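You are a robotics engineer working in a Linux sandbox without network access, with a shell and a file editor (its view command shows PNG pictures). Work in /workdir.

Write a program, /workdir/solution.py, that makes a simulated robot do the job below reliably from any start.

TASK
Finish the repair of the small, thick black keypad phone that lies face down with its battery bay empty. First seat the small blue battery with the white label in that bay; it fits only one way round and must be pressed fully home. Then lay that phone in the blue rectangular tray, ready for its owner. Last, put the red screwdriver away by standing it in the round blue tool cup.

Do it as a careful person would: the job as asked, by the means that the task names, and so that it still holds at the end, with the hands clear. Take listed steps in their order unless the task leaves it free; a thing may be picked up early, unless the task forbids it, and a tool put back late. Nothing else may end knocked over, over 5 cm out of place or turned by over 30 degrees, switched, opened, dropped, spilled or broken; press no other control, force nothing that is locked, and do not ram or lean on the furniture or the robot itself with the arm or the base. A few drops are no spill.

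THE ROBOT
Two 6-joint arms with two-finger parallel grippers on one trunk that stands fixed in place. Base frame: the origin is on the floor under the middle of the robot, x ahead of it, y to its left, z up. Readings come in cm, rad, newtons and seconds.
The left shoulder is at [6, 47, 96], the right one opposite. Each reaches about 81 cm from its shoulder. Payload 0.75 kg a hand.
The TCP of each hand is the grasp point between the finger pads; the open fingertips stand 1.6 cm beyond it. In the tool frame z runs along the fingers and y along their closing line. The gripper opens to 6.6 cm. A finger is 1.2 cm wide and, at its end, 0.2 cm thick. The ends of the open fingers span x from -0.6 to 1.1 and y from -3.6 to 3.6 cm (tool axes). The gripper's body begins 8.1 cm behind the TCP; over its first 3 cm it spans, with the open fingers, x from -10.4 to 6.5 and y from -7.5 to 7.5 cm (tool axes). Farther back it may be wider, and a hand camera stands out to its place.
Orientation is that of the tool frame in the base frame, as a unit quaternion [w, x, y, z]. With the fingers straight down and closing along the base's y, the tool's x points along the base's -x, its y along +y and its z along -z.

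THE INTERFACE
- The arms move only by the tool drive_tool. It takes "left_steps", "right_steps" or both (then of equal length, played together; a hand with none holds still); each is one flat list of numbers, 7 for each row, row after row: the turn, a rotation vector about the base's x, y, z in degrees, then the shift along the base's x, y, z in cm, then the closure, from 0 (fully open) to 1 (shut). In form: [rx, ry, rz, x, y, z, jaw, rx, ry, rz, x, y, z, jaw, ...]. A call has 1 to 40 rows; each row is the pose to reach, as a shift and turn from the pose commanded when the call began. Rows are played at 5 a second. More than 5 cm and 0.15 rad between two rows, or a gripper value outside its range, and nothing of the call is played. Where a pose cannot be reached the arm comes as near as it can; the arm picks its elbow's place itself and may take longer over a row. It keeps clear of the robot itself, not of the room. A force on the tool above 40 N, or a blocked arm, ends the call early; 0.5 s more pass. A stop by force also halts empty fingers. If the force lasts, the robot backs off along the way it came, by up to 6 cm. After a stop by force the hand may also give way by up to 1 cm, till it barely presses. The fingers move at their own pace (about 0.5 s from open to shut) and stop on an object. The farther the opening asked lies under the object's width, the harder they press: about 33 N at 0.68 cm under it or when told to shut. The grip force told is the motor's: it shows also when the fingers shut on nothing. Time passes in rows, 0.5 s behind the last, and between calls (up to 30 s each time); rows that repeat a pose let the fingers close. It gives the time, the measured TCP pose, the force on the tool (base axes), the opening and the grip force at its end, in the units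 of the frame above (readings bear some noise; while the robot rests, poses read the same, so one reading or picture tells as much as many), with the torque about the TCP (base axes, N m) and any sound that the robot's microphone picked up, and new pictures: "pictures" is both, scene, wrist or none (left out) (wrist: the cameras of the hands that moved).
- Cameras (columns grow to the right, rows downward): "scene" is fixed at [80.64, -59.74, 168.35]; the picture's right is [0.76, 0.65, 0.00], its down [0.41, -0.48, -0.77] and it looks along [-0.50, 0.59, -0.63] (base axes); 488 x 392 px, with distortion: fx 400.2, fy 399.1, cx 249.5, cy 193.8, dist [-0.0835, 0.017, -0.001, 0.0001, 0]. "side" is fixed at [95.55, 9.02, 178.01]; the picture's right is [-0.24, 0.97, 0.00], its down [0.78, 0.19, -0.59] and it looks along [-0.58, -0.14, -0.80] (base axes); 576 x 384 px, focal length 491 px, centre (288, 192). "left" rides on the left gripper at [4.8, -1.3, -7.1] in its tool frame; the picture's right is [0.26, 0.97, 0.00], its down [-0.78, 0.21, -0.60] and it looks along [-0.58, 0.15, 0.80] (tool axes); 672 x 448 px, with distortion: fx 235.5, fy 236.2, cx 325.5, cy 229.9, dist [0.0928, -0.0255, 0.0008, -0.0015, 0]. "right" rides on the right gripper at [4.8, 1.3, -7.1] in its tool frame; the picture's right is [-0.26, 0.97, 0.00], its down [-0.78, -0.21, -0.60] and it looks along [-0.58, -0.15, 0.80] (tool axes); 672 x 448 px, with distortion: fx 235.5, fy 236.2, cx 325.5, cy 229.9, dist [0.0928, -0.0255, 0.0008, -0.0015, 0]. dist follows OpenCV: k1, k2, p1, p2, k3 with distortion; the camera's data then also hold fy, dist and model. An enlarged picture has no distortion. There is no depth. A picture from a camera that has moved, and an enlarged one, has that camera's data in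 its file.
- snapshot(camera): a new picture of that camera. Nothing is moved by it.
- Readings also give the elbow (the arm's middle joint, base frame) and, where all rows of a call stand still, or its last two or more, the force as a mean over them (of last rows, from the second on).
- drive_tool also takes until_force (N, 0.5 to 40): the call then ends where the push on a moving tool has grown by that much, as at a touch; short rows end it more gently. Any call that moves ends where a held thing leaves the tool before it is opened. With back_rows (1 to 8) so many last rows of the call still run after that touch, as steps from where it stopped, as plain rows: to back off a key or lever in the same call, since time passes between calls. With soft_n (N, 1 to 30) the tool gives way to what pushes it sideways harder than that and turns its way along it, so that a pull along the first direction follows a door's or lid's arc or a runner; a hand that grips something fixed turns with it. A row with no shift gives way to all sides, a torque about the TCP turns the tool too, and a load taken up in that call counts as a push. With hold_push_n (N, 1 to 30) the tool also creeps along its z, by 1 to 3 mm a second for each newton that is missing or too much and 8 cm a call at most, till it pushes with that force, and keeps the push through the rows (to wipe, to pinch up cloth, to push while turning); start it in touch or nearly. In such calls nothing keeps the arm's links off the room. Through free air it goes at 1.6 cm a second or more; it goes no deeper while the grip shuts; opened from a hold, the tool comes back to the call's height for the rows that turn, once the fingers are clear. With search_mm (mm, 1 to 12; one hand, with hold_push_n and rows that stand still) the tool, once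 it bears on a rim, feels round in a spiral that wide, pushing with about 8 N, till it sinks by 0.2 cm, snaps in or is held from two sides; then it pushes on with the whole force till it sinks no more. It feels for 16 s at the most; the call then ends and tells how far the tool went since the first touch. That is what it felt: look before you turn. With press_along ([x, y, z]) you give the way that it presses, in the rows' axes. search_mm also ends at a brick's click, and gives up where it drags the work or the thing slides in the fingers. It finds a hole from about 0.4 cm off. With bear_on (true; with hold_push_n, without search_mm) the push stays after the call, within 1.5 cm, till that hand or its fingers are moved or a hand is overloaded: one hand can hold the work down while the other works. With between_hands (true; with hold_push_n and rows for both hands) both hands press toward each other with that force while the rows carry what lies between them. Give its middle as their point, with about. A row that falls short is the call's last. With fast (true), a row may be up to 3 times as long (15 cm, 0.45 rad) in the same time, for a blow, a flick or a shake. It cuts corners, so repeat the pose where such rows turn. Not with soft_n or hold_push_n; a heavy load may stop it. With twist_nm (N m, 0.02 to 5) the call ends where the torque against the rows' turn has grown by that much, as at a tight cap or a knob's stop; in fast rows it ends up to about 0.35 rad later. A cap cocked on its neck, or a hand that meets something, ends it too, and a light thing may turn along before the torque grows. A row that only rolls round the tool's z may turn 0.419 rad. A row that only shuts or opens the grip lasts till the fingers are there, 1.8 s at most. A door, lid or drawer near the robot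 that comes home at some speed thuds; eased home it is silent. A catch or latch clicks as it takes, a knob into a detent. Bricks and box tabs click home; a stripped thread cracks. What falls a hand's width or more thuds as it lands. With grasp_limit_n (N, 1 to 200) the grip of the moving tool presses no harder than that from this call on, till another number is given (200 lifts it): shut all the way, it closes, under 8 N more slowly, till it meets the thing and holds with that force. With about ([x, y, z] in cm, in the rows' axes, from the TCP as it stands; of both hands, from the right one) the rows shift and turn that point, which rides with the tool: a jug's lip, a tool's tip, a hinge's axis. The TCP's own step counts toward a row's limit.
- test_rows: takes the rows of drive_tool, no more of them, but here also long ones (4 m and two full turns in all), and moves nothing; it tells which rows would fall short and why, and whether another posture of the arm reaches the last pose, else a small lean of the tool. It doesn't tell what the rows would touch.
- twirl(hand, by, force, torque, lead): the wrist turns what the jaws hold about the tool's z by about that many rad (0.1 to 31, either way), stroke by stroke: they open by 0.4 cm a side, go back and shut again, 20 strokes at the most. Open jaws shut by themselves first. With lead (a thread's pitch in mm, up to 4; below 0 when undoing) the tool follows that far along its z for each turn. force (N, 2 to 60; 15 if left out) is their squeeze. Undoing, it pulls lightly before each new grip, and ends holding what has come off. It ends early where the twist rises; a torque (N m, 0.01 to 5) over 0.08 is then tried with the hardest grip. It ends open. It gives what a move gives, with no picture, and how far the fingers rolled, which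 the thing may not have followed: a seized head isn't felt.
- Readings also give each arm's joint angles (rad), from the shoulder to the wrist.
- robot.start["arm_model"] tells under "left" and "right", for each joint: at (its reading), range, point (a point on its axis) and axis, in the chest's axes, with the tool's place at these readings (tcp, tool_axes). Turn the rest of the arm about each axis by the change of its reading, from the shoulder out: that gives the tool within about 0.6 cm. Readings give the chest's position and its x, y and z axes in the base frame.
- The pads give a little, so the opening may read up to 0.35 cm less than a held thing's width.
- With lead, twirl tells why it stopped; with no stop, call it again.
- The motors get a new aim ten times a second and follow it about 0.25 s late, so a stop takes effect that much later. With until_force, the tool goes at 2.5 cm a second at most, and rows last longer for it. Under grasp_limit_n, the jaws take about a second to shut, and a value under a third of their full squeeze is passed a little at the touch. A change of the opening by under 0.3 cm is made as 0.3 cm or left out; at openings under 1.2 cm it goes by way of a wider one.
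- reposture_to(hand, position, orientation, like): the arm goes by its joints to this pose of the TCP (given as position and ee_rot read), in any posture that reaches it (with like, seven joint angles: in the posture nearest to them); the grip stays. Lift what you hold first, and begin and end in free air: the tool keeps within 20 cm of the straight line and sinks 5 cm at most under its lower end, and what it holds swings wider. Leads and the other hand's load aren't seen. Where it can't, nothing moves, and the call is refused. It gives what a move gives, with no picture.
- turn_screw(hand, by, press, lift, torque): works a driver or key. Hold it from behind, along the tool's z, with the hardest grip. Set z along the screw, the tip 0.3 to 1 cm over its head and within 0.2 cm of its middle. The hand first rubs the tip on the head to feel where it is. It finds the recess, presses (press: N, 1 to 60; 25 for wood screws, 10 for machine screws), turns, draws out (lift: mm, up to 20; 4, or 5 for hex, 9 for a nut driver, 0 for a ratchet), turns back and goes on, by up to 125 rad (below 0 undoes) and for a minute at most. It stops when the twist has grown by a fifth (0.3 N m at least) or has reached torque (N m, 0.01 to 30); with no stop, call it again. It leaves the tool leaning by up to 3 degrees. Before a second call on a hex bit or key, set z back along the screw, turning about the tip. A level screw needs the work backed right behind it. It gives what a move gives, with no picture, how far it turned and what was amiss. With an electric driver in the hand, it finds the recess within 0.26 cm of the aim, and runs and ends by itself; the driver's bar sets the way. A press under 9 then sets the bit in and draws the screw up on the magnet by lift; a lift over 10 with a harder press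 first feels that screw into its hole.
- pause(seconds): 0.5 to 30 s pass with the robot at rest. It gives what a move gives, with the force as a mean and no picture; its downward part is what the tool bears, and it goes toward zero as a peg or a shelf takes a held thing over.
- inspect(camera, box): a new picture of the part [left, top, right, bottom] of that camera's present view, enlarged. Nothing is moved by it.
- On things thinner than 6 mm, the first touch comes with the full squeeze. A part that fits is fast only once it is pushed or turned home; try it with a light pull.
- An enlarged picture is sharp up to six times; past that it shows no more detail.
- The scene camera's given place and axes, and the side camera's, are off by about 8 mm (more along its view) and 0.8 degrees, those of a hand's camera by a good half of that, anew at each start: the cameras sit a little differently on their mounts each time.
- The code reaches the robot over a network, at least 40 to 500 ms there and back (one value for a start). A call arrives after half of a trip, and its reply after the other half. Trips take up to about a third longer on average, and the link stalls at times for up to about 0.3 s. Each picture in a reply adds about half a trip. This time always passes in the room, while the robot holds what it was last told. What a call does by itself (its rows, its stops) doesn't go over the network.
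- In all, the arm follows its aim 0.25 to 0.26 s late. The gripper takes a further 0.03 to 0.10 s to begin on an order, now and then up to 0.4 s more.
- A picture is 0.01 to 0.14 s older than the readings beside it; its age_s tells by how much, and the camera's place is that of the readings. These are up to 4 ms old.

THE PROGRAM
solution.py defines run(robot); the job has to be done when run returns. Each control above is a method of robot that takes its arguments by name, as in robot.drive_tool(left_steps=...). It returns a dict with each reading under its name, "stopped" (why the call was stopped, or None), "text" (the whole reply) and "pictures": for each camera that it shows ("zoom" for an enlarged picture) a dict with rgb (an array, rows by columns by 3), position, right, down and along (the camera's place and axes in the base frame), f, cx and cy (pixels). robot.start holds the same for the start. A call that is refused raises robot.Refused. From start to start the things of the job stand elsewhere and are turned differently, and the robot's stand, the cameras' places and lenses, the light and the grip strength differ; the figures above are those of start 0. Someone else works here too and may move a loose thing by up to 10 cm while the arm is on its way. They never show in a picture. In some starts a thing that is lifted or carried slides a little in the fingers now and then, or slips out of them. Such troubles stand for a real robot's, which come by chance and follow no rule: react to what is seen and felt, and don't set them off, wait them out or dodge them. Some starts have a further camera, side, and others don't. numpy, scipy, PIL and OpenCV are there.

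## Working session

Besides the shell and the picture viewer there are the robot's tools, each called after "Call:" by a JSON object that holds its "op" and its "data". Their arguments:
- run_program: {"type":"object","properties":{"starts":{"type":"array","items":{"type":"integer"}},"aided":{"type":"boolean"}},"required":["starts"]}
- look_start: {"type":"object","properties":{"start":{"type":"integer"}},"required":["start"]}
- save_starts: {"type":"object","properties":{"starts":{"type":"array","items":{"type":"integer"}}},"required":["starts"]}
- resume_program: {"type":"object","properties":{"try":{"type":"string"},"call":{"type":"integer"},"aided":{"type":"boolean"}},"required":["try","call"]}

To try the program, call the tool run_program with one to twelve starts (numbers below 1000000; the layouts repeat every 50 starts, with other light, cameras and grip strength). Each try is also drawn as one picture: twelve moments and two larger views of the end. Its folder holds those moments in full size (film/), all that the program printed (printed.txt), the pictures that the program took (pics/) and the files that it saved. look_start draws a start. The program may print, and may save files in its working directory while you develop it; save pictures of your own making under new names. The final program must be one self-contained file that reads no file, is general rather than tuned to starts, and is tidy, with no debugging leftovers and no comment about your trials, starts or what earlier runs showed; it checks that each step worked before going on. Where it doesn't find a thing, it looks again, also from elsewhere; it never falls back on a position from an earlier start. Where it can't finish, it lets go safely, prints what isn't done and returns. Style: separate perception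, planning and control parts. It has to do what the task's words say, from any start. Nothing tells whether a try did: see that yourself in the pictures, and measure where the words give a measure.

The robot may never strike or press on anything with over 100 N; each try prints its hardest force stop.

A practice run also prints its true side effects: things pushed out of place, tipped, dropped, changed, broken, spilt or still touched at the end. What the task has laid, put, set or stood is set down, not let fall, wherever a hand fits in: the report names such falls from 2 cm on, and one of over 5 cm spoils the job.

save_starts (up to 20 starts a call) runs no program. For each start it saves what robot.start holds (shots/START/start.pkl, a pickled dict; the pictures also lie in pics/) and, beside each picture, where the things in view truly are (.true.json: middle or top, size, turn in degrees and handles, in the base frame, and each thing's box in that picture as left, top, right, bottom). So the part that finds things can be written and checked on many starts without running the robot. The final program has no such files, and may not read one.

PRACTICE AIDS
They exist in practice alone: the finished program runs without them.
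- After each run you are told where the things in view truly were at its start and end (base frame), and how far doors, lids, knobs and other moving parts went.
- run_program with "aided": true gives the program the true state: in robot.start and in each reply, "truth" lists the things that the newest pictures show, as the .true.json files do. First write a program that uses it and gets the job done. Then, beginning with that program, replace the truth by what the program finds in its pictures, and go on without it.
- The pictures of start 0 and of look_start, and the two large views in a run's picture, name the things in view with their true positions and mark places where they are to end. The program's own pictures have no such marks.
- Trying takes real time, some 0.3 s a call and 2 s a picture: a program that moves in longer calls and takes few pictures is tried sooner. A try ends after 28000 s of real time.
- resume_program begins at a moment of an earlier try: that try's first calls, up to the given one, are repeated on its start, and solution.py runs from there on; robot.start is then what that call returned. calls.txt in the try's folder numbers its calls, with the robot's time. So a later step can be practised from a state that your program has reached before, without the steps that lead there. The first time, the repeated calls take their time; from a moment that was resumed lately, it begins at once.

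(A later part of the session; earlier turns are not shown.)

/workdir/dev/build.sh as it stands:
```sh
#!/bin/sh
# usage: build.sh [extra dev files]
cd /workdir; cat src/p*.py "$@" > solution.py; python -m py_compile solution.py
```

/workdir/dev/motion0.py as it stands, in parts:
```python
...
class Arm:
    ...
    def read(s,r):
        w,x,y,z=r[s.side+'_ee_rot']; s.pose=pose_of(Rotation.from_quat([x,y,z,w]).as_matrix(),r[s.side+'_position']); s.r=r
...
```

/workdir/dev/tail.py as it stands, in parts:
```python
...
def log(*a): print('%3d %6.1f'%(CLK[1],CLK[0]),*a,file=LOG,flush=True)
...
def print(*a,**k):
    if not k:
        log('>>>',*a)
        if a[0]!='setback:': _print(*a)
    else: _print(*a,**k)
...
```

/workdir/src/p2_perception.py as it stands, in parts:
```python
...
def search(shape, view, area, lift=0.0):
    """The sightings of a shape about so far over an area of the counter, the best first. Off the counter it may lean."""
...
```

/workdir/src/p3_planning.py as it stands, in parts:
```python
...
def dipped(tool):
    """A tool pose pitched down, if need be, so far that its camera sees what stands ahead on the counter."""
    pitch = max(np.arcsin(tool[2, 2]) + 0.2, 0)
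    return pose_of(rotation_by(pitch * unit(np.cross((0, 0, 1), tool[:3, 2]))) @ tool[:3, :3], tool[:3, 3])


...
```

View /workdir/dev/m1.png

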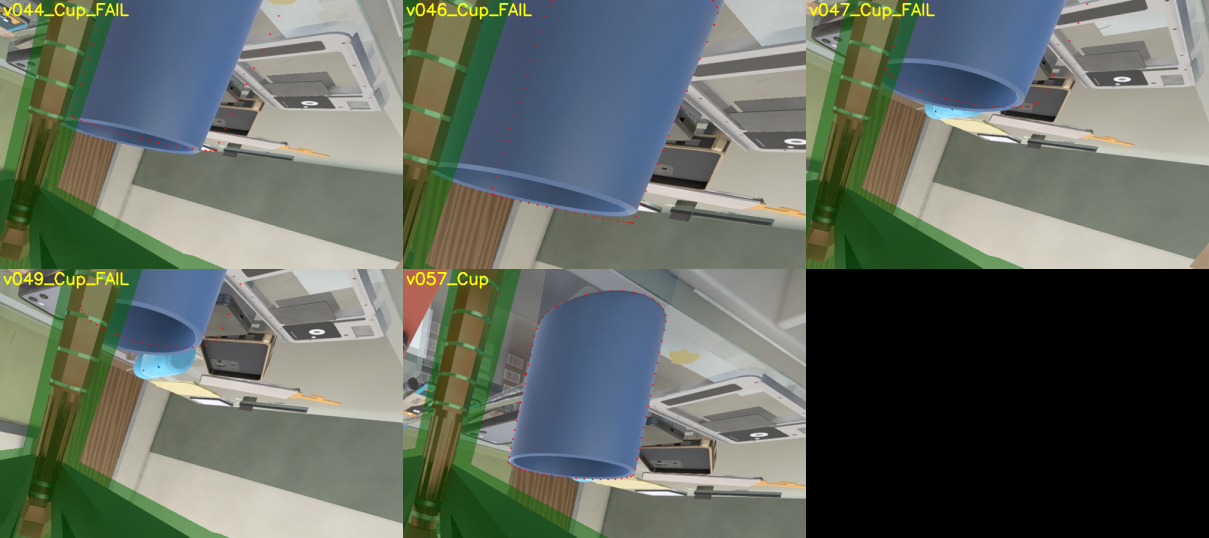

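View /workdir/dev/m2.png

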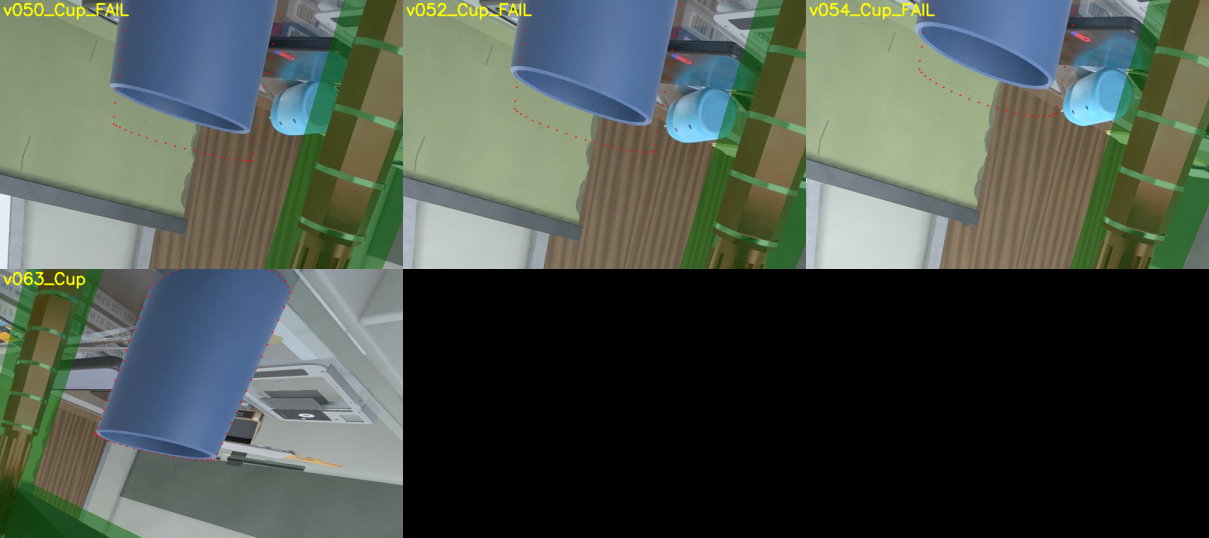

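View /workdir/dev/m3.png

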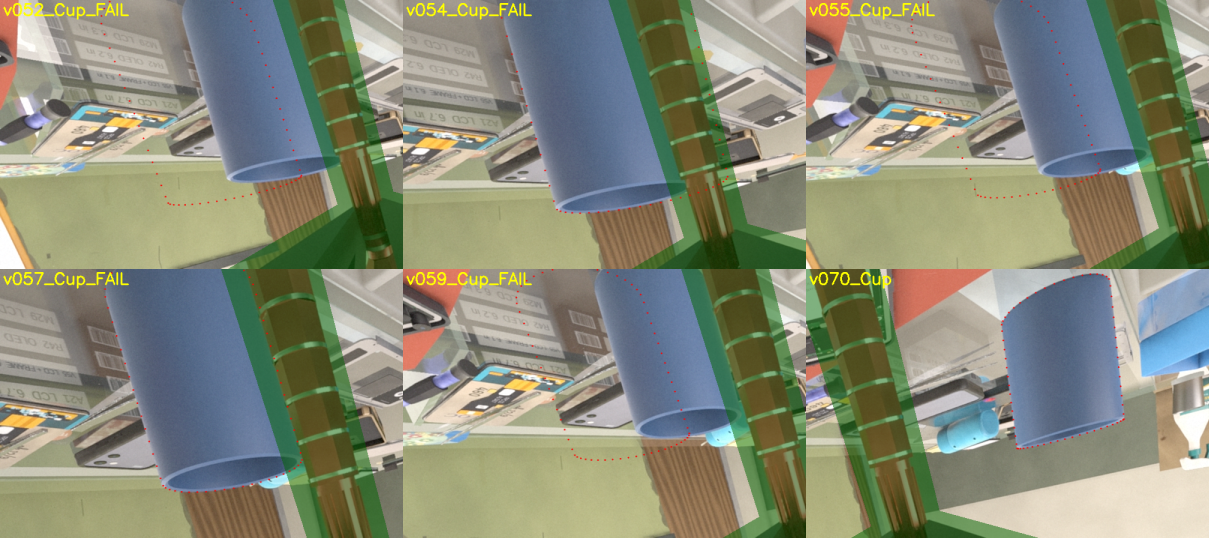

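```bash
cd /workdir && python - <<'E'
import glob,re,collections
rows=[]
for run in sorted(glob.glob('runs/03[0-4]*')):
    try: L=open(run+'/log.txt').read().split('\n')
    except OSError: continue
    tilt=None; pend=False
    for l in L:
        m=re.search(r'PLAN screwdriver.*goal tilt (\d+)',l)
        if m: tilt=int(m.group(1))
        if "viewpoint ['cup']" in l: pend=True; off=l.split(']',1)[1]
        m=re.search(r'v\d+_Cup(_FAIL)? doubt ([\d.]+)(?: sup ([\d.]+) seen ([\d.]+))?',l)
        if m and pend:
            pend=False; rows.append((tilt,float(m.group(4) or 0),float(m.group(2)),run[5:]))
import numpy as np
for lo,hi in ((0,60),(60,65),(65,70),(70,75),(75,80),(80,100)):
    r=[x for x in rows if lo<=x[0]<hi]
    if r:
        s=np.array([x[1] for x in r]); print(lo,hi,len(r),'fail',(s==0).sum(),'seen min %.2f mean %.2f'%(s[s>0].min() if (s>0).any() else 0,s[s>0].mean() if (s>0).any() else 0),'doubt %.1f'%np.mean([x[2] for x in r]),[x[3] for x in r if x[1]==0])
E
grep -n "class Cup" -A32 src/p2_perception.py; grep -n COUNTER_FRONT src/p1*.py src/p2*.py
```

```text
0 60 5 fail 0 seen min 1.00 mean 1.00 doubt 3.4 []
60 65 17 fail 0 seen min 0.66 mean 0.93 doubt 3.4 []
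65 70 12 fail 3 seen min 0.77 mean 0.95 doubt 3.7 ['034_start249', '034_start249', '034_start249']
70 75 43 fail 2 seen min 0.67 mean 0.90 doubt 3.9 ['032_start182', '032_start182']
75 80 15 fail 0 seen min 0.64 mean 0.91 doubt 4.1 []
80 100 43 fail 7 seen min 0.59 mean 0.81 doubt 4.3 ['034_start211', '034_start211', '034_start211', '034_start227', '034_start227', '034_start227', '034_start233']
258:class Cup(Shape):
259-    name = "cup"
260-    radius = rounding = 3.81
261-    height, floor, wall = 8.5, 0.8, 0.4
262-    corners = np.vstack([ring(0, 0, 0, 3.61, 40), ring(0, 0, height, radius, 40)])
263-    layers = (0.0, 4.25, 8.5)
264-    channel = "blue"
265-    yaws = (0.0,)
266-    grain = 0.4
267-    contrast = 0.06
268-    may_lean = False
269-    least_match, least_support, least_seen = 0.35, 0.7, 0.58
270-    search_widths = (1.5, 1.0, 0.5, 0.3, 0.2, 0.15)
271-
272-    def paint(self, x, y):
273-        return np.where(np.hypot(x, y) < 6.0, np.hypot(x, y) < self.radius, np.nan)
274-
275-    def edges(self, eye):
276-        return silhouette(self.corners, eye, 0.6)
277-
278-    def coloured_right(self, view, pose):
279-        return filled(self, view, pose, np.vstack([ring(0, 0, z, 2.6, 8) for z in (1, 4, 7.5)]), 0.2)
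280-
281-
282-class Screwdriver(Shape):
283-    """The origin is on its axis. From the tip at +y: steel, a red hexagon with silver rings, a knurl, a wider cap."""
284-    name = "screwdriver"
285-    tip = 5.15
286-    corners = box((-0.6, 0.6), (-6.35, tip), (-0.5, 0.6))
287-    rest_height = 0.5
288-    layers = (0.0,)
289-    channel = "red"
290-    yaws = np.radians(np.arange(0, 360, 6))
src/p1_geometry.py:17:COUNTER_FRONT = 29.0
```

```bash
cd /workdir && sed -i 's/pitch = max(np.arcsin(tool\[2, 2\]) + 0.2, 0)/pitch = max(np.arcsin(tool[2, 2]) + 0.33, 0)/' src/p3_planning.py && grep -n "pitch = max" src/p3_planning.py && dev/build.sh dev/tail.py
```

```text
170:    pitch = max(np.arcsin(tool[2, 2]) + 0.33, 0)
```

Call:
{"op": "run_program", "data": {"starts": [211,227,233,249,182,261,277,283,299,232,248,298]}}

```text
start 211: the program ran to its end; ended at 227 s after 136 calls; force stops 0; side effects: none; picture: runs/035_start211/film.png
truly, at the start (base frame, cm): keypad phone middle [32.0, -6.4, 90.7], turned -127.0 degrees; blue parts tray middle [39.6, 23.4, 91.7], turned -20.0 degrees; red screwdriver middle [38.2, 4.3, 90.5], turned 105.0 degrees; blue tool cup middle [53.6, 12.3, 94.3], turned -38.0 degrees; swivel cap middle [43.7, 5.8, 90.6], turned to -0.0 degrees (shut 0.0, open 360.0); blue battery middle [44.0, -18.0, 90.3], turned -90.0 degrees; old screen middle [61.1, -36.5, 90.1], turned -91.0 degrees; white glue tube middle [62.0, -36.1, 91.4], turned -78.0 degrees; torch box lid middle [67.6, -46.6, 95.3], turned to -0.0 degrees (shut 0.0, open 105.0); silver middle frame middle [54.6, 31.2, 90.3], turned -2.0 degrees; head torch middle [67.5, -46.8, 92.3], turned -84.0 degrees; plum 6.5 inch screen guard middle [60.0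, -26.4, 90.0], turned -77.0 degrees; clear torch box middle [67.6, -46.7, 92.3], turned -84.0 degrees
truly, at the end (base frame, cm): keypad phone middle [39.6, 23.4, 91.1], turned -20.0 degrees; blue parts tray middle [39.6, 23.4, 91.7], turned -20.0 degrees; red screwdriver middle [55.7, 13.4, 95.9], turned 114.0 degrees; blue tool cup middle [53.6, 12.3, 94.3], turned -38.0 degrees; blue battery middle [39.0, 22.0, 91.5], turned -21.0 degrees; silver middle frame middle [54.6, 31.2, 90.3], turned -2.0 degrees; old screen middle [61.1, -36.5, 90.1], turned -91.0 degrees; white glue tube middle [62.0, -36.1, 91.4], turned -78.0 degrees; swivel cap middle [57.0, 14.0, 101.5], turned to 1.6 degrees (shut 0.0, open 360.0); plum 6.5 inch screen guard middle [60.0, -26.4, 90.0], turned -77.0 degrees
truly, parts that move: swivel cap turns from 0 (shut) to 360 (open) degrees: -0 at the start, -0 to 1.6 on the way, 1.6 at the end; torch box lid turns from 0 (shut) to 105 (open) degrees: -0 at the start, -0 to -0 on the way, -0 at the end; swivel cap turns from 0 (shut) to 360 (open) degrees: -0 at the start, -0 to -0 on the way, -0 at the end; swivel cap turns from 0 (shut) to 360 (open) degrees: 0 at the start, 0 to 0 on the way, 0 at the end; tweezers leg turns from 0 (shut) to 3 (open) degrees: 3 at the start, 3 to 3 on the way, 3 at the end; power button slides from 0 (shut) to 1 (open) mm: -0 at the start, -0 to -0 on the way, -0 at the end; swivel cap turns from 0 (shut) to 360 (open) degrees: 1.6 at the start, 1.6 to 1.6 on the way, 1.6 at the end; swivel cap turns from 0 (shut) to 360 (open) degrees: 1.6 at the start, 1.6 to 1.6 on the way, 1.6 at the end
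Done: the battery is home, the phone lies in the tray and the screwdriver stands in the cup.

start 227: the program ran to its end; ended at 331 s after 206 calls; force stops 0; side effects: none; picture: runs/035_start227/film.png
truly, at the start (base frame, cm): keypad phone middle [40.1, 5.9, 90.7], turned 89.0 degrees; blue parts tray middle [36.8, 24.1, 91.7], turned -17.0 degrees; red screwdriver middle [41.1, 12.1, 90.5], turned 96.0 degrees; blue tool cup middle [57.7, 17.5, 94.3], turned 4.0 degrees; swivel cap middle [46.9, 12.7, 90.6], turned to -0.0 degrees (shut 0.0, open 360.0); silver middle frame middle [59.6, 36.2, 90.3], turned -2.0 degrees
truly, at the end (base frame, cm): keypad phone middle [36.8, 24.1, 91.1], turned -17.0 degrees; blue parts tray middle [36.8, 24.1, 91.7], turned -17.0 degrees; red screwdriver middle [58.3, 15.2, 95.9], turned 21.0 degrees; blue tool cup middle [57.7, 17.5, 94.3], turned 4.0 degrees; blue battery middle [36.3, 22.6, 91.5], turned -17.0 degrees; silver middle frame middle [59.6, 36.2, 90.3], turned -2.0 degrees; swivel cap middle [58.2, 13.8, 101.5], turned to -0.3 degrees (shut 0.0, open 360.0)
truly, parts that move: swivel cap turns from 0 (shut) to 360 (open) degrees: -0 at the start, -0.3 to -0 on the way, -0.3 at the end; power button slides from 0 (shut) to 1 (open) mm: -0 at the start, -0 to -0 on the way, -0 at the end; swivel cap turns from 0 (shut) to 360 (open) degrees: -0 at the start, -0 to -0 on the way, -0 at the end; tweezers leg turns from 0 (shut) to 3 (open) degrees: 3 at the start, 3 to 3 on the way, 3 at the end; swivel cap turns from 0 (shut) to 360 (open) degrees: 0 at the start, 0 to 0 on the way, 0 at the end; left board screw turns from 0 (shut) to 1080 (open) degrees: 0 at the start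, 0 to 0 on the way, 0 at the end; swivel cap turns from 0 (shut) to 360 (open) degrees: -0.1 at the start, -0.1 to -0.1 on the way, -0.1 at the end; swivel cap turns from 0 (shut) to 360 (open) degrees: -1 at the start, -1 to -1 on the way, -1 at the end
Done: the battery is home, the phone lies in the tray and the screwdriver stands in the cup.

start 233: the program ran to its end; ended at 335 s after 198 calls; force stops 0; side effects: none; picture: runs/035_start233/film.png
truly, at the start (base frame, cm): keypad phone middle [34.9, -9.6, 90.7], turned -74.0 degrees; blue parts tray middle [32.4, 18.9, 91.7], turned -109.0 degrees; red screwdriver middle [38.8, -0.5, 90.5], turned 73.0 degrees; blue tool cup middle [54.1, 12.7, 94.3], turned -2.0 degrees; blue battery middle [44.0, -23.0, 90.3], turned -90.0 degrees; swivel cap middle [44.3, -2.2, 90.6], turned to -0.0 degrees (shut 0.0, open 360.0); silver middle frame middle [54.6, 26.2, 90.3], turned -2.0 degrees; phone battery middle [59.2, -12.1, 90.7], turned -36.0 degrees; opened phone middle [59.9, -11.1, 90.8], turned -36.0 degrees; red work mat top [61.3, -22.3, 90.3], turned -90.0 degrees
truly, at the end (base frame, cm): keypad phone middle [32.5, 18.9, 91.1], turned -109.0 degrees; blue parts tray middle [32.4, 18.9, 91.7], turned -109.0 degrees; red screwdriver middle [52.1, 11.6, 95.9], turned 123.0 degrees; blue tool cup middle [54.1, 12.7, 94.3], turned -2.0 degrees; blue battery middle [31.0, 19.4, 91.5], turned -109.0 degrees; silver middle frame middle [54.6, 26.2, 90.3], turned -2.0 degrees; swivel cap middle [51.0, 10.5, 101.4], turned to -1.3 degrees (shut 0.0, open 360.0); old screen middle [61.1, -41.5, 90.1], turned -91.0 degrees; plum 6.5 inch screen guard middle [60.0, -31.4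, 90.0], turned -77.0 degrees; white glue tube middle [62.0, -41.1, 91.4], turned -78.0 degrees
truly, parts that move: swivel cap turns from 0 (shut) to 360 (open) degrees: -0 at the start, -1.3 to -0 on the way, -1.3 at the end; power button slides from 0 (shut) to 1 (open) mm: -0 at the start, -0 to -0 on the way, -0 at the end; swivel cap turns from 0 (shut) to 360 (open) degrees: -0 at the start, -0 to -0 on the way, -0 at the end; swivel cap turns from 0 (shut) to 360 (open) degrees: 0 at the start, 0 to 0 on the way, 0 at the end; tweezers leg turns from 0 (shut) to 3 (open) degrees: 3 at the start, 3 to 3 on the way, 3 at the end; swivel cap turns from 0 (shut) to 360 (open) degrees: -1 at the start, -1 to -1 on the way, -1 at the end; swivel cap turns from 0 (shut) to 360 (open) degrees: -1 at the start, -1 to -1 on the way, -1 at the end; swivel cap turns from 0 (shut) to 360 (open) degrees: -1 at the start, -1 to -1 on the way, -1 at the end
Done: the battery is home, the phone lies in the tray and the screwdriver stands in the cup.

start 249: the program ran to its end; ended at 312 s after 178 calls; force stops 0; side effects: none; picture: runs/035_start249/film.png
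truly, at the start (base frame, cm): keypad phone middle [41.6, -11.5, 90.7], turned 110.0 degrees; blue parts tray middle [41.5, 22.0, 91.7], turned 123.0 degrees; red screwdriver middle [36.9, -1.8, 90.5], turned -87.0 degrees; blue tool cup middle [53.8, 1.3, 94.3], turned -7.0 degrees; swivel cap middle [31.1, -2.1, 90.6], turned to -0.0 degrees (shut 0.0, open 360.0); blue battery middle [44.0, -28.0, 90.3], turned -90.0 degrees; phone battery middle [59.2, -17.1, 90.7], turned -36.0 degrees; opened phone middle [59.9, -16.1, 90.8], turned -36.0 degrees; red work mat top [61.3, -27.3, 90.3], turned -90.0 degrees; silver middle frame middle [54.6, 21.2, 90.3], turned -2.0 degrees; plum 6.5 inch screen guard middle [60.0, -36.4, 90.0], turned -77.0 degrees
truly, at the end (base frame, cm): keypad phone middle [41.5, 22.1, 91.1], turned 123.0 degrees; blue parts tray middle [41.5, 22.0, 91.7], turned 123.0 degrees; red screwdriver middle [54.8, 3.5, 95.9], turned 151.0 degrees; blue tool cup middle [53.8, 1.3, 94.3], turned -7.0 degrees; blue battery middle [42.8, 22.9, 91.5], turned 124.0 degrees; silver middle frame middle [54.6, 21.2, 90.3], turned -2.0 degrees; plum 6.5 inch screen guard middle [60.0, -36.4, 90.0], turned -77.0 degrees; old screen middle [61.1, -46.5, 90.1], turned -91.0 degrees; white glue tube middle [62.0, -46.1, 91.4], turned -78.0 degrees
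truly, parts that move: swivel cap turns from 0 (shut) to 360 (open) degrees: -0 at the start, -0 to -0 on the way, -0 at the end; swivel cap turns from 0 (shut) to 360 (open) degrees: -0 at the start, -0 to -0 on the way, -0 at the end; swivel cap turns from 0 (shut) to 360 (open) degrees: 0 at the start, 0 to 0 on the way, 0 at the end; tweezers leg turns from 0 (shut) to 3 (open) degrees: 3 at the start, 3 to 3 on the way, 3 at the end; left board screw turns from 0 (shut) to 1080 (open) degrees: 0 at the start, 0 to 0 on the way, 0 at the end; swivel cap turns from 0 (shut) to 360 (open) degrees: -0 at the start, -0 to -0 on the way, -0 at the end; remover switch slides from 0 (shut) to 6 (open) mm: -0 at the start, -0 to -0 on the way, -0 at the end; swivel cap turns from 0 (shut) to 360 (open) degrees: 0.6 at the start, 0.6 to 0.6 on the way, 0.6 at the end
Done: the battery is home, the phone lies in the tray and the screwdriver stands in the cup.

start 182: the program ran to its end; ended at 274 s after 174 calls; force stops 0; side effects: none; picture: runs/035_start182/film.png
truly, at the start (base frame, cm): keypad phone middle [43.0, -4.7, 90.7], turned -41.0 degrees; blue parts tray middle [48.6, 15.5, 91.7], turned -9.0 degrees; red screwdriver middle [39.6, 15.5, 90.5], turned -10.0 degrees; blue tool cup middle [60.3, 11.3, 94.3], turned 100.0 degrees; swivel cap middle [38.6, 9.8, 90.6], turned to -0.0 degrees (shut 0.0, open 360.0); blue battery middle [49.0, -18.0, 90.3], turned -90.0 degrees
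truly, at the end (base frame, cm): keypad phone middle [48.6, 15.5, 91.1], turned -9.0 degrees; blue parts tray middle [48.6, 15.5, 91.7], turned -9.0 degrees; red screwdriver middle [61.7, 9.2, 95.9], turned 34.0 degrees; blue tool cup middle [60.3, 11.3, 94.3], turned 100.0 degrees; blue battery middle [48.4, 13.9, 91.5], turned -9.0 degrees; silver middle frame middle [59.6, 31.2, 90.3], turned -2.0 degrees
truly, parts that move: swivel cap turns from 0 (shut) to 360 (open) degrees: -0 at the start, -0 to 2.7 on the way, 2.7 at the end; swivel cap turns from 0 (shut) to 360 (open) degrees: -0 at the start, -0 to -0 on the way, -0 at the end; swivel cap turns from 0 (shut) to 360 (open) degrees: 0 at the start, 0 to 0 on the way, 0 at the end; tweezers leg turns from 0 (shut) to 3 (open) degrees: 3 at the start, 3 to 3 on the way, 3 at the end; power button slides from 0 (shut) to 1 (open) mm: -0 at the start, -0 to -0 on the way, -0 at the end; swivel cap turns from 0 (shut) to 360 (open) degrees: 2.7 at the start, 2.7 to 2.7 on the way, 2.7 at the end; swivel cap turns from 0 (shut) to 360 (open) degrees: 2.7 at the start, 2.7 to 2.7 on the way, 2.7 at the end; swivel cap turns from 0 (shut) to 360 (open) degrees: 2.7 at the start, 2.7 to 2.7 on the way, 2.7 at the end
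Done: the battery is home, the phone lies in the tray and the screwdriver stands in the cup.

start 261: the program ran to its end; ended at 295 s after 184 calls; force stops 0; side effects: none; picture: runs/035_start261/film.png
truly, at the start (base frame, cm): keypad phone middle [32.0, -6.4, 90.7], turned -127.0 degrees; blue parts tray middle [39.6, 23.4, 91.7], turned -20.0 degrees; red screwdriver middle [38.2, 4.3, 90.5], turned 105.0 degrees; blue tool cup middle [53.6, 12.3, 94.3], turned -38.0 degrees; swivel cap middle [43.7, 5.8, 90.6], turned to -0.0 degrees (shut 0.0, open 360.0); blue battery middle [44.0, -18.0, 90.3], turned -90.0 degrees; old screen middle [61.1, -36.5, 90.1], turned -91.0 degrees; white glue tube middle [62.0, -36.1, 91.4], turned -78.0 degrees; torch box lid middle [67.6, -46.6, 95.3], turned to -0.0 degrees (shut 0.0, open 105.0); silver middle frame middle [54.6, 31.2, 90.3], turned -2.0 degrees; head torch middle [67.5, -46.8, 92.3], turned -84.0 degrees; plum 6.5 inch screen guard middle [60.0, -26.4, 90.0], turned -77.0 degrees; clear torch box middle [67.6, -46.7, 92.3], turned -84.0 degrees
truly, at the end (base frame, cm): keypad phone middle [39.6, 23.5, 91.1], turned -20.0 degrees; blue parts tray middle [39.6, 23.4, 91.7], turned -20.0 degrees; red screwdriver middle [54.4, 10.2, 95.8], turned -2.0 degrees; blue tool cup middle [53.6, 12.3, 94.3], turned -38.0 degrees; blue battery middle [39.0, 22.0, 91.5], turned -20.0 degrees; silver middle frame middle [54.6, 31.2, 90.3], turned -2.0 degrees; old screen middle [61.1, -36.5, 90.1], turned -91.0 degrees; white glue tube middle [62.0, -36.1, 91.4], turned -78.0 degrees; plum 6.5 inch screen guard middle [60.0, -26.4, 90.0], turned -77.0 degrees
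truly, parts that move: swivel cap turns from 0 (shut) to 360 (open) degrees: -0 at the start, -0 to -0 on the way, -0 at the end; torch box lid turns from 0 (shut) to 105 (open) degrees: -0 at the start, -0 to -0 on the way, -0 at the end; power button slides from 0 (shut) to 1 (open) mm: -0 at the start, -0 to -0 on the way, -0 at the end; swivel cap turns from 0 (shut) to 360 (open) degrees: -0 at the start, -0 to -0 on the way, -0 at the end; swivel cap turns from 0 (shut) to 360 (open) degrees: 0 at the start, 0 to 0 on the way, 0 at the end; tweezers leg turns from 0 (shut) to 3 (open) degrees: 3 at the start, 3 to 3 on the way, 3 at the end; swivel cap turns from 0 (shut) to 360 (open) degrees: 0.2 at the start, 0.2 to 0.2 on the way, 0.2 at the end; swivel cap turns from 0 (shut) to 360 (open) degrees: 0.2 at the start, 0.2 to 0.2 on the way, 0.2 at the end
Done: the battery is home, the phone lies in the tray and the screwdriver stands in the cup.

start 277: the program ran to its end; ended at 318 s after 194 calls; force stops 0; side effects: none; picture: runs/035_start277/film.png
truly, at the start (base frame, cm): keypad phone middle [40.1, 5.9, 90.7], turned 89.0 degrees; blue parts tray middle [36.8, 24.1, 91.7], turned -17.0 degrees; red screwdriver middle [41.1, 12.1, 90.5], turned 96.0 degrees; blue tool cup middle [57.7, 17.5, 94.3], turned 4.0 degrees; swivel cap middle [46.9, 12.7, 90.6], turned to -0.0 degrees (shut 0.0, open 360.0); silver middle frame middle [59.6, 36.2, 90.3], turned -2.0 degrees
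truly, at the end (base frame, cm): keypad phone middle [36.7, 24.0, 91.1], turned 163.0 degrees; blue parts tray middle [36.8, 24.1, 91.7], turned -17.0 degrees; red screwdriver middle [55.9, 16.2, 95.8], turned 100.0 degrees; blue tool cup middle [57.7, 17.5, 94.3], turned 4.0 degrees; blue battery middle [37.2, 25.5, 91.5], turned 163.0 degrees; swivel cap middle [54.7, 15.1, 101.4], turned to -0.1 degrees (shut 0.0, open 360.0); silver middle frame middle [59.6, 36.2, 90.3], turned -2.0 degrees
truly, parts that move: swivel cap turns from 0 (shut) to 360 (open) degrees: -0 at the start, -0.1 to -0 on the way, -0.1 at the end; left board screw turns from 0 (shut) to 1080 (open) degrees: 0 at the start, 0 to 0 on the way, 0 at the end; right board screw turns from 0 (shut) to 1080 (open) degrees: 0 at the start, 0 to 0 on the way, 0 at the end; SIM tray slides from 0 (shut) to 22 (open) mm: 0 at the start, 0 to 0 on the way, 0 at the end; swivel cap turns from 0 (shut) to 360 (open) degrees: -0 at the start, -0 to -0 on the way, -0 at the end; swivel cap turns from 0 (shut) to 360 (open) degrees: 0 at the start, 0 to 0 on the way, 0 at the end; tweezers leg turns from 0 (shut) to 3 (open) degrees: 3 at the start, 3 to 3 on the way, 3 at the end; power button slides from 0 (shut) to 1 (open) mm: -0 at the start, -0 to -0 on the way, -0 at the end
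Done: the battery is home, the phone lies in the tray and the screwdriver stands in the cup.

start 283: the program ran to its end; ended at 362 s after 203 calls; force stops 0; side effects: none; picture: runs/035_start283/film.png
truly, at the start (base frame, cm): keypad phone middle [34.9, -9.6, 90.7], turned -74.0 degrees; blue parts tray middle [32.4, 18.9, 91.7], turned -109.0 degrees; red screwdriver middle [38.8, -0.5, 90.5], turned 73.0 degrees; blue tool cup middle [54.1, 12.7, 94.3], turned -2.0 degrees; swivel cap middle [44.3, -2.2, 90.6], turned to -0.0 degrees (shut 0.0, open 360.0); blue battery middle [44.0, -23.0, 90.3], turned -90.0 degrees; silver middle frame middle [54.6, 26.2, 90.3], turned -2.0 degrees; phone battery middle [59.2, -12.1, 90.7], turned -36.0 degrees; opened phone middle [59.9, -11.1, 90.8], turned -36.0 degrees; red work mat top [61.3, -22.3, 90.3], turned -90.0 degrees
truly, at the end (base frame, cm): keypad phone middle [32.4, 18.8, 91.1], turned -109.0 degrees; blue parts tray middle [32.4, 18.9, 91.7], turned -109.0 degrees; red screwdriver middle [52.4, 11.4, 95.8], turned 134.0 degrees; blue tool cup middle [54.1, 12.7, 94.3], turned -2.0 degrees; blue battery middle [30.9, 19.3, 91.5], turned -109.0 degrees; silver middle frame middle [54.6, 26.2, 90.3], turned -2.0 degrees; swivel cap middle [50.9, 10.5, 101.3], turned to 0.9 degrees (shut 0.0, open 360.0); old screen middle [61.0, -41.5, 90.1], turned -91.0 degrees; plum 6.5 inch screen guard middle [60.0, -31.4, 90.0], turned -77.0 degrees; white glue tube middle [62.0, -41.2, 91.4], turned -78.0 degrees
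truly, parts that move: swivel cap turns from 0 (shut) to 360 (open) degrees: -0 at the start, -0 to 0.9 on the way, 0.9 at the end; power button slides from 0 (shut) to 1 (open) mm: -0 at the start, -0 to -0 on the way, -0 at the end; swivel cap turns from 0 (shut) to 360 (open) degrees: -0 at the start, -0 to -0 on the way, -0 at the end; swivel cap turns from 0 (shut) to 360 (open) degrees: 0 at the start, 0 to 0 on the way, 0 at the end; tweezers leg turns from 0 (shut) to 3 (open) degrees: 3 at the start, 3 to 3 on the way, 3 at the end; swivel cap turns from 0 (shut) to 360 (open) degrees: -1.1 at the start, -1.1 to -1.1 on the way, -1.1 at the end; swivel cap turns from 0 (shut) to 360 (open) degrees: -0.6 at the start, -0.6 to -0.6 on the way, -0.6 at the end; swivel cap turns from 0 (shut) to 360 (open) degrees: -0.6 at the start, -0.6 to -0.6 on the way, -0.6 at the end
Done: the battery is home, the phone lies in the tray and the screwdriver stands in the cup.

start 299: the program ran to its end; ended at 454 s after 287 calls; force stops 0; side effects: none; picture: runs/035_start299/film.png
truly, at the start (base frame, cm): keypad phone middle [41.6, -11.5, 90.7], turned 110.0 degrees; blue parts tray middle [41.5, 22.0, 91.7], turned 123.0 degrees; red screwdriver middle [36.9, -1.8, 90.5], turned -87.0 degrees; blue tool cup middle [53.8, 1.3, 94.3], turned -7.0 degrees; swivel cap middle [31.1, -2.1, 90.6], turned to -0.0 degrees (shut 0.0, open 360.0); blue battery middle [44.0, -28.0, 90.3], turned -90.0 degrees; phone battery middle [59.2, -17.1, 90.7], turned -36.0 degrees; opened phone middle [59.9, -16.1, 90.8], turned -36.0 degrees; silver middle frame middle [54.6, 21.2, 90.3], turned -2.0 degrees; red work mat top [61.3, -27.3, 90.3],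 turned -90.0 degrees; plum 6.5 inch screen guard middle [60.0, -36.4, 90.0], turned -77.0 degrees
truly, at the end (base frame, cm): keypad phone middle [41.5, 22.1, 91.1], turned -56.0 degrees; blue parts tray middle [41.5, 22.0, 91.7], turned 123.0 degrees; red screwdriver middle [53.2, 0.7, 95.0], turned 40.0 degrees; blue tool cup middle [53.8, 1.3, 94.3], turned -7.0 degrees; blue battery middle [40.2, 21.3, 91.5], turned -58.0 degrees; silver middle frame middle [54.6, 21.2, 90.3], turned -2.0 degrees; plum 6.5 inch screen guard middle [60.0, -36.4, 90.0], turned -77.0 degrees; old screen middle [61.1, -46.5, 90.1], turned -91.0 degrees; white glue tube middle [62.0, -46.1, 91.4], turned -78.0 degrees
truly, parts that move: swivel cap turns from 0 (shut) to 360 (open) degrees: -0 at the start, -0 to -0 on the way, -0 at the end; power button slides from 0 (shut) to 1 (open) mm: -0 at the start, -0 to -0 on the way, -0 at the end; swivel cap turns from 0 (shut) to 360 (open) degrees: -0 at the start, -0 to -0 on the way, -0 at the end; swivel cap turns from 0 (shut) to 360 (open) degrees: 0 at the start, 0 to 0 on the way, 0 at the end; tweezers leg turns from 0 (shut) to 3 (open) degrees: 3 at the start, 3 to 3 on the way, 3 at the end; left board screw turns from 0 (shut) to 1080 (open) degrees: 0 at the start, 0 to 0 on the way, 0 at the end; swivel cap turns from 0 (shut) to 360 (open) degrees: -0.4 at the start, -0.4 to -0.4 on the way, -0.4 at the end; swivel cap turns from 0 (shut) to 360 (open) degrees: -0 at the start, -0 to -0 on the way, -0 at the end
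Done: the battery is home, the phone lies in the tray and the screwdriver stands in the cup.

start 232: the program ran to its end; ended at 400 s after 223 calls; force stops 0; side effects: none; picture: runs/035_start232/film.png
truly, at the start (base frame, cm): keypad phone middle [43.0, -4.7, 90.7], turned -41.0 degrees; blue parts tray middle [48.6, 15.5, 91.7], turned -9.0 degrees; red screwdriver middle [39.6, 15.5, 90.5], turned -10.0 degrees; blue tool cup middle [60.3, 11.3, 94.3], turned 100.0 degrees; swivel cap middle [38.6, 9.9, 90.6], turned to -0.0 degrees (shut 0.0, open 360.0); blue battery middle [49.0, -18.0, 90.3], turned -90.0 degrees
truly, at the end (base frame, cm): keypad phone middle [48.8, 15.5, 91.1], turned -9.0 degrees; blue parts tray middle [48.7, 15.5, 91.7], turned -9.0 degrees; red screwdriver middle [61.3, 9.3, 95.9], turned 3.0 degrees; blue tool cup middle [60.3, 11.3, 94.3], turned 100.0 degrees; blue battery middle [48.5, 13.9, 91.5], turned -9.0 degrees; silver middle frame middle [59.6, 31.2, 90.3], turned -2.0 degrees
truly, parts that move: swivel cap turns from 0 (shut) to 360 (open) degrees: -0 at the start, -0 to 0.1 on the way, 0.1 at the end; swivel cap turns from 0 (shut) to 360 (open) degrees: -0 at the start, -0 to -0 on the way, -0 at the end; swivel cap turns from 0 (shut) to 360 (open) degrees: 0 at the start, 0 to 0 on the way, 0 at the end; tweezers leg turns from 0 (shut) to 3 (open) degrees: 3 at the start, 3 to 3 on the way, 3 at the end; power button slides from 0 (shut) to 1 (open) mm: -0 at the start, -0 to -0 on the way, -0 at the end; swivel cap turns from 0 (shut) to 360 (open) degrees: 0.1 at the start, 0.1 to 0.1 on the way, 0.1 at the end; swivel cap turns from 0 (shut) to 360 (open) degrees: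 0.1 at the start, 0.1 to 0.1 on the way, 0.1 at the end; swivel cap turns from 0 (shut) to 360 (open) degrees: 0.1 at the start, 0.1 to 0.1 on the way, 0.1 at the end
Done: the battery is home, the phone lies in the tray and the screwdriver stands in the cup.

start 248: the program ran to its end; ended at 261 s after 163 calls; force stops 0; side effects: none; picture: runs/035_start248/film.png
truly, at the start (base frame, cm): keypad phone middle [35.2, -10.5, 90.7], turned 89.0 degrees; blue parts tray middle [35.7, 27.0, 91.7], turned 158.0 degrees; red screwdriver middle [48.2, 6.1, 90.5], turned -172.0 degrees; blue tool cup middle [59.0, 7.6, 94.3], turned 2.0 degrees; blue battery middle [44.0, -18.0, 90.3], turned -90.0 degrees; swivel cap middle [47.4, 11.8, 90.6], turned to -0.0 degrees (shut 0.0, open 360.0); phone battery middle [59.2, -7.1, 90.7], turned -36.0 degrees; opened phone middle [59.9, -6.1, 90.8], turned -36.0 degrees; red work mat top [61.3, -17.3, 90.3], turned -90.0 degrees; silver middle frame middle [54.6, 31.2, 90.3], turned -2.0 degrees
truly, at the end (base frame, cm): keypad phone middle [35.6, 27.0, 91.1], turned -22.0 degrees; blue parts tray middle [35.7, 27.0, 91.7], turned 158.0 degrees; red screwdriver middle [57.0, 7.6, 95.7], turned 91.0 degrees; blue tool cup middle [59.0, 7.6, 94.3], turned 2.0 degrees; blue battery middle [35.1, 25.5, 91.5], turned -22.0 degrees; silver middle frame middle [54.6, 31.2, 90.3], turned -2.0 degrees; old screen middle [61.1, -36.5, 90.1], turned -91.0 degrees; white glue tube middle [62.0, -36.1, 91.4], turned -78.0 degrees; plum 6.5 inch screen guard middle [60.0, -26.4, 90.0], turned -77.0 degrees
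truly, parts that move: swivel cap turns from 0 (shut) to 360 (open) degrees: -0 at the start, -0 to -0 on the way, -0 at the end; power button slides from 0 (shut) to 1 (open) mm: -0 at the start, -0 to -0 on the way, -0 at the end; right board screw turns from 0 (shut) to 1080 (open) degrees: 0 at the start, 0 to 0 on the way, 0 at the end; swivel cap turns from 0 (shut) to 360 (open) degrees: -0 at the start, -0 to -0 on the way, -0 at the end; swivel cap turns from 0 (shut) to 360 (open) degrees: 0 at the start, 0 to 0 on the way, 0 at the end; tweezers leg turns from 0 (shut) to 3 (open) degrees: 3 at the start, 3 to 3 on the way, 3 at the end; swivel cap turns from 0 (shut) to 360 (open) degrees: 0.5 at the start, 0.5 to 0.5 on the way, 0.5 at the end; swivel cap turns from 0 (shut) to 360 (open) degrees: 0.5 at the start, 0.5 to 0.5 on the way, 0.5 at the end
Done: the battery is home, the phone lies in the tray and the screwdriver stands in the cup.

start 298: the program ran to its end; ended at 265 s after 174 calls; force stops 0; side effects: none; picture: runs/035_start298/film.png
truly, at the start (base frame, cm): keypad phone middle [35.2, -10.5, 90.7], turned 89.0 degrees; blue parts tray middle [35.7, 27.0, 91.7], turned 158.0 degrees; red screwdriver middle [48.2, 6.0, 90.5], turned -172.0 degrees; blue tool cup middle [59.0, 7.6, 94.3], turned 2.0 degrees; blue battery middle [44.0, -18.0, 90.3], turned -90.0 degrees; swivel cap middle [47.4, 11.8, 90.6], turned to -0.0 degrees (shut 0.0, open 360.0); phone battery middle [59.2, -7.1, 90.7], turned -36.0 degrees; opened phone middle [59.9, -6.1, 90.8], turned -36.0 degrees; silver middle frame middle [54.6, 31.2, 90.3], turned -2.0 degrees; red work mat top [61.3, -17.3, 90.3], turned -90.0 degrees
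truly, at the end (base frame, cm): keypad phone middle [35.8, 26.9, 91.1], turned -22.0 degrees; blue parts tray middle [35.7, 27.0, 91.7], turned 158.0 degrees; red screwdriver middle [61.2, 6.9, 95.9], turned 79.0 degrees; blue tool cup middle [59.0, 7.6, 94.3], turned 2.0 degrees; blue battery middle [35.2, 25.4, 91.5], turned -22.0 degrees; silver middle frame middle [54.6, 31.2, 90.3], turned -2.0 degrees; old screen middle [61.1, -36.5, 90.1], turned -91.0 degrees; white glue tube middle [62.0, -36.2, 91.4], turned -78.0 degrees; plum 6.5 inch screen guard middle [60.0, -26.4, 90.0], turned -77.0 degrees
truly, parts that move: swivel cap turns from 0 (shut) to 360 (open) degrees: -0 at the start, -0 to -0 on the way, -0 at the end; power button slides from 0 (shut) to 1 (open) mm: -0 at the start, -0 to -0 on the way, -0 at the end; swivel cap turns from 0 (shut) to 360 (open) degrees: -0 at the start, -0 to -0 on the way, -0 at the end; swivel cap turns from 0 (shut) to 360 (open) degrees: 0 at the start, 0 to 0 on the way, 0 at the end; left board screw turns from 0 (shut) to 1080 (open) degrees: 0 at the start, 0 to 0 on the way, 0 at the end; tweezers leg turns from 0 (shut) to 3 (open) degrees: 3 at the start, 3 to 3 on the way, 3 at the end; swivel cap turns from 0 (shut) to 360 (open) degrees: 1.1 at the start, 1.1 to 1.1 on the way, 1.1 at the end; swivel cap turns from 0 (shut) to 360 (open) degrees: 1.1 at the start, 1.1 to 1.1 on the way, 1.1 at the end
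Done: the battery is home, the phone lies in the tray and the screwdriver stands in the cup.
```

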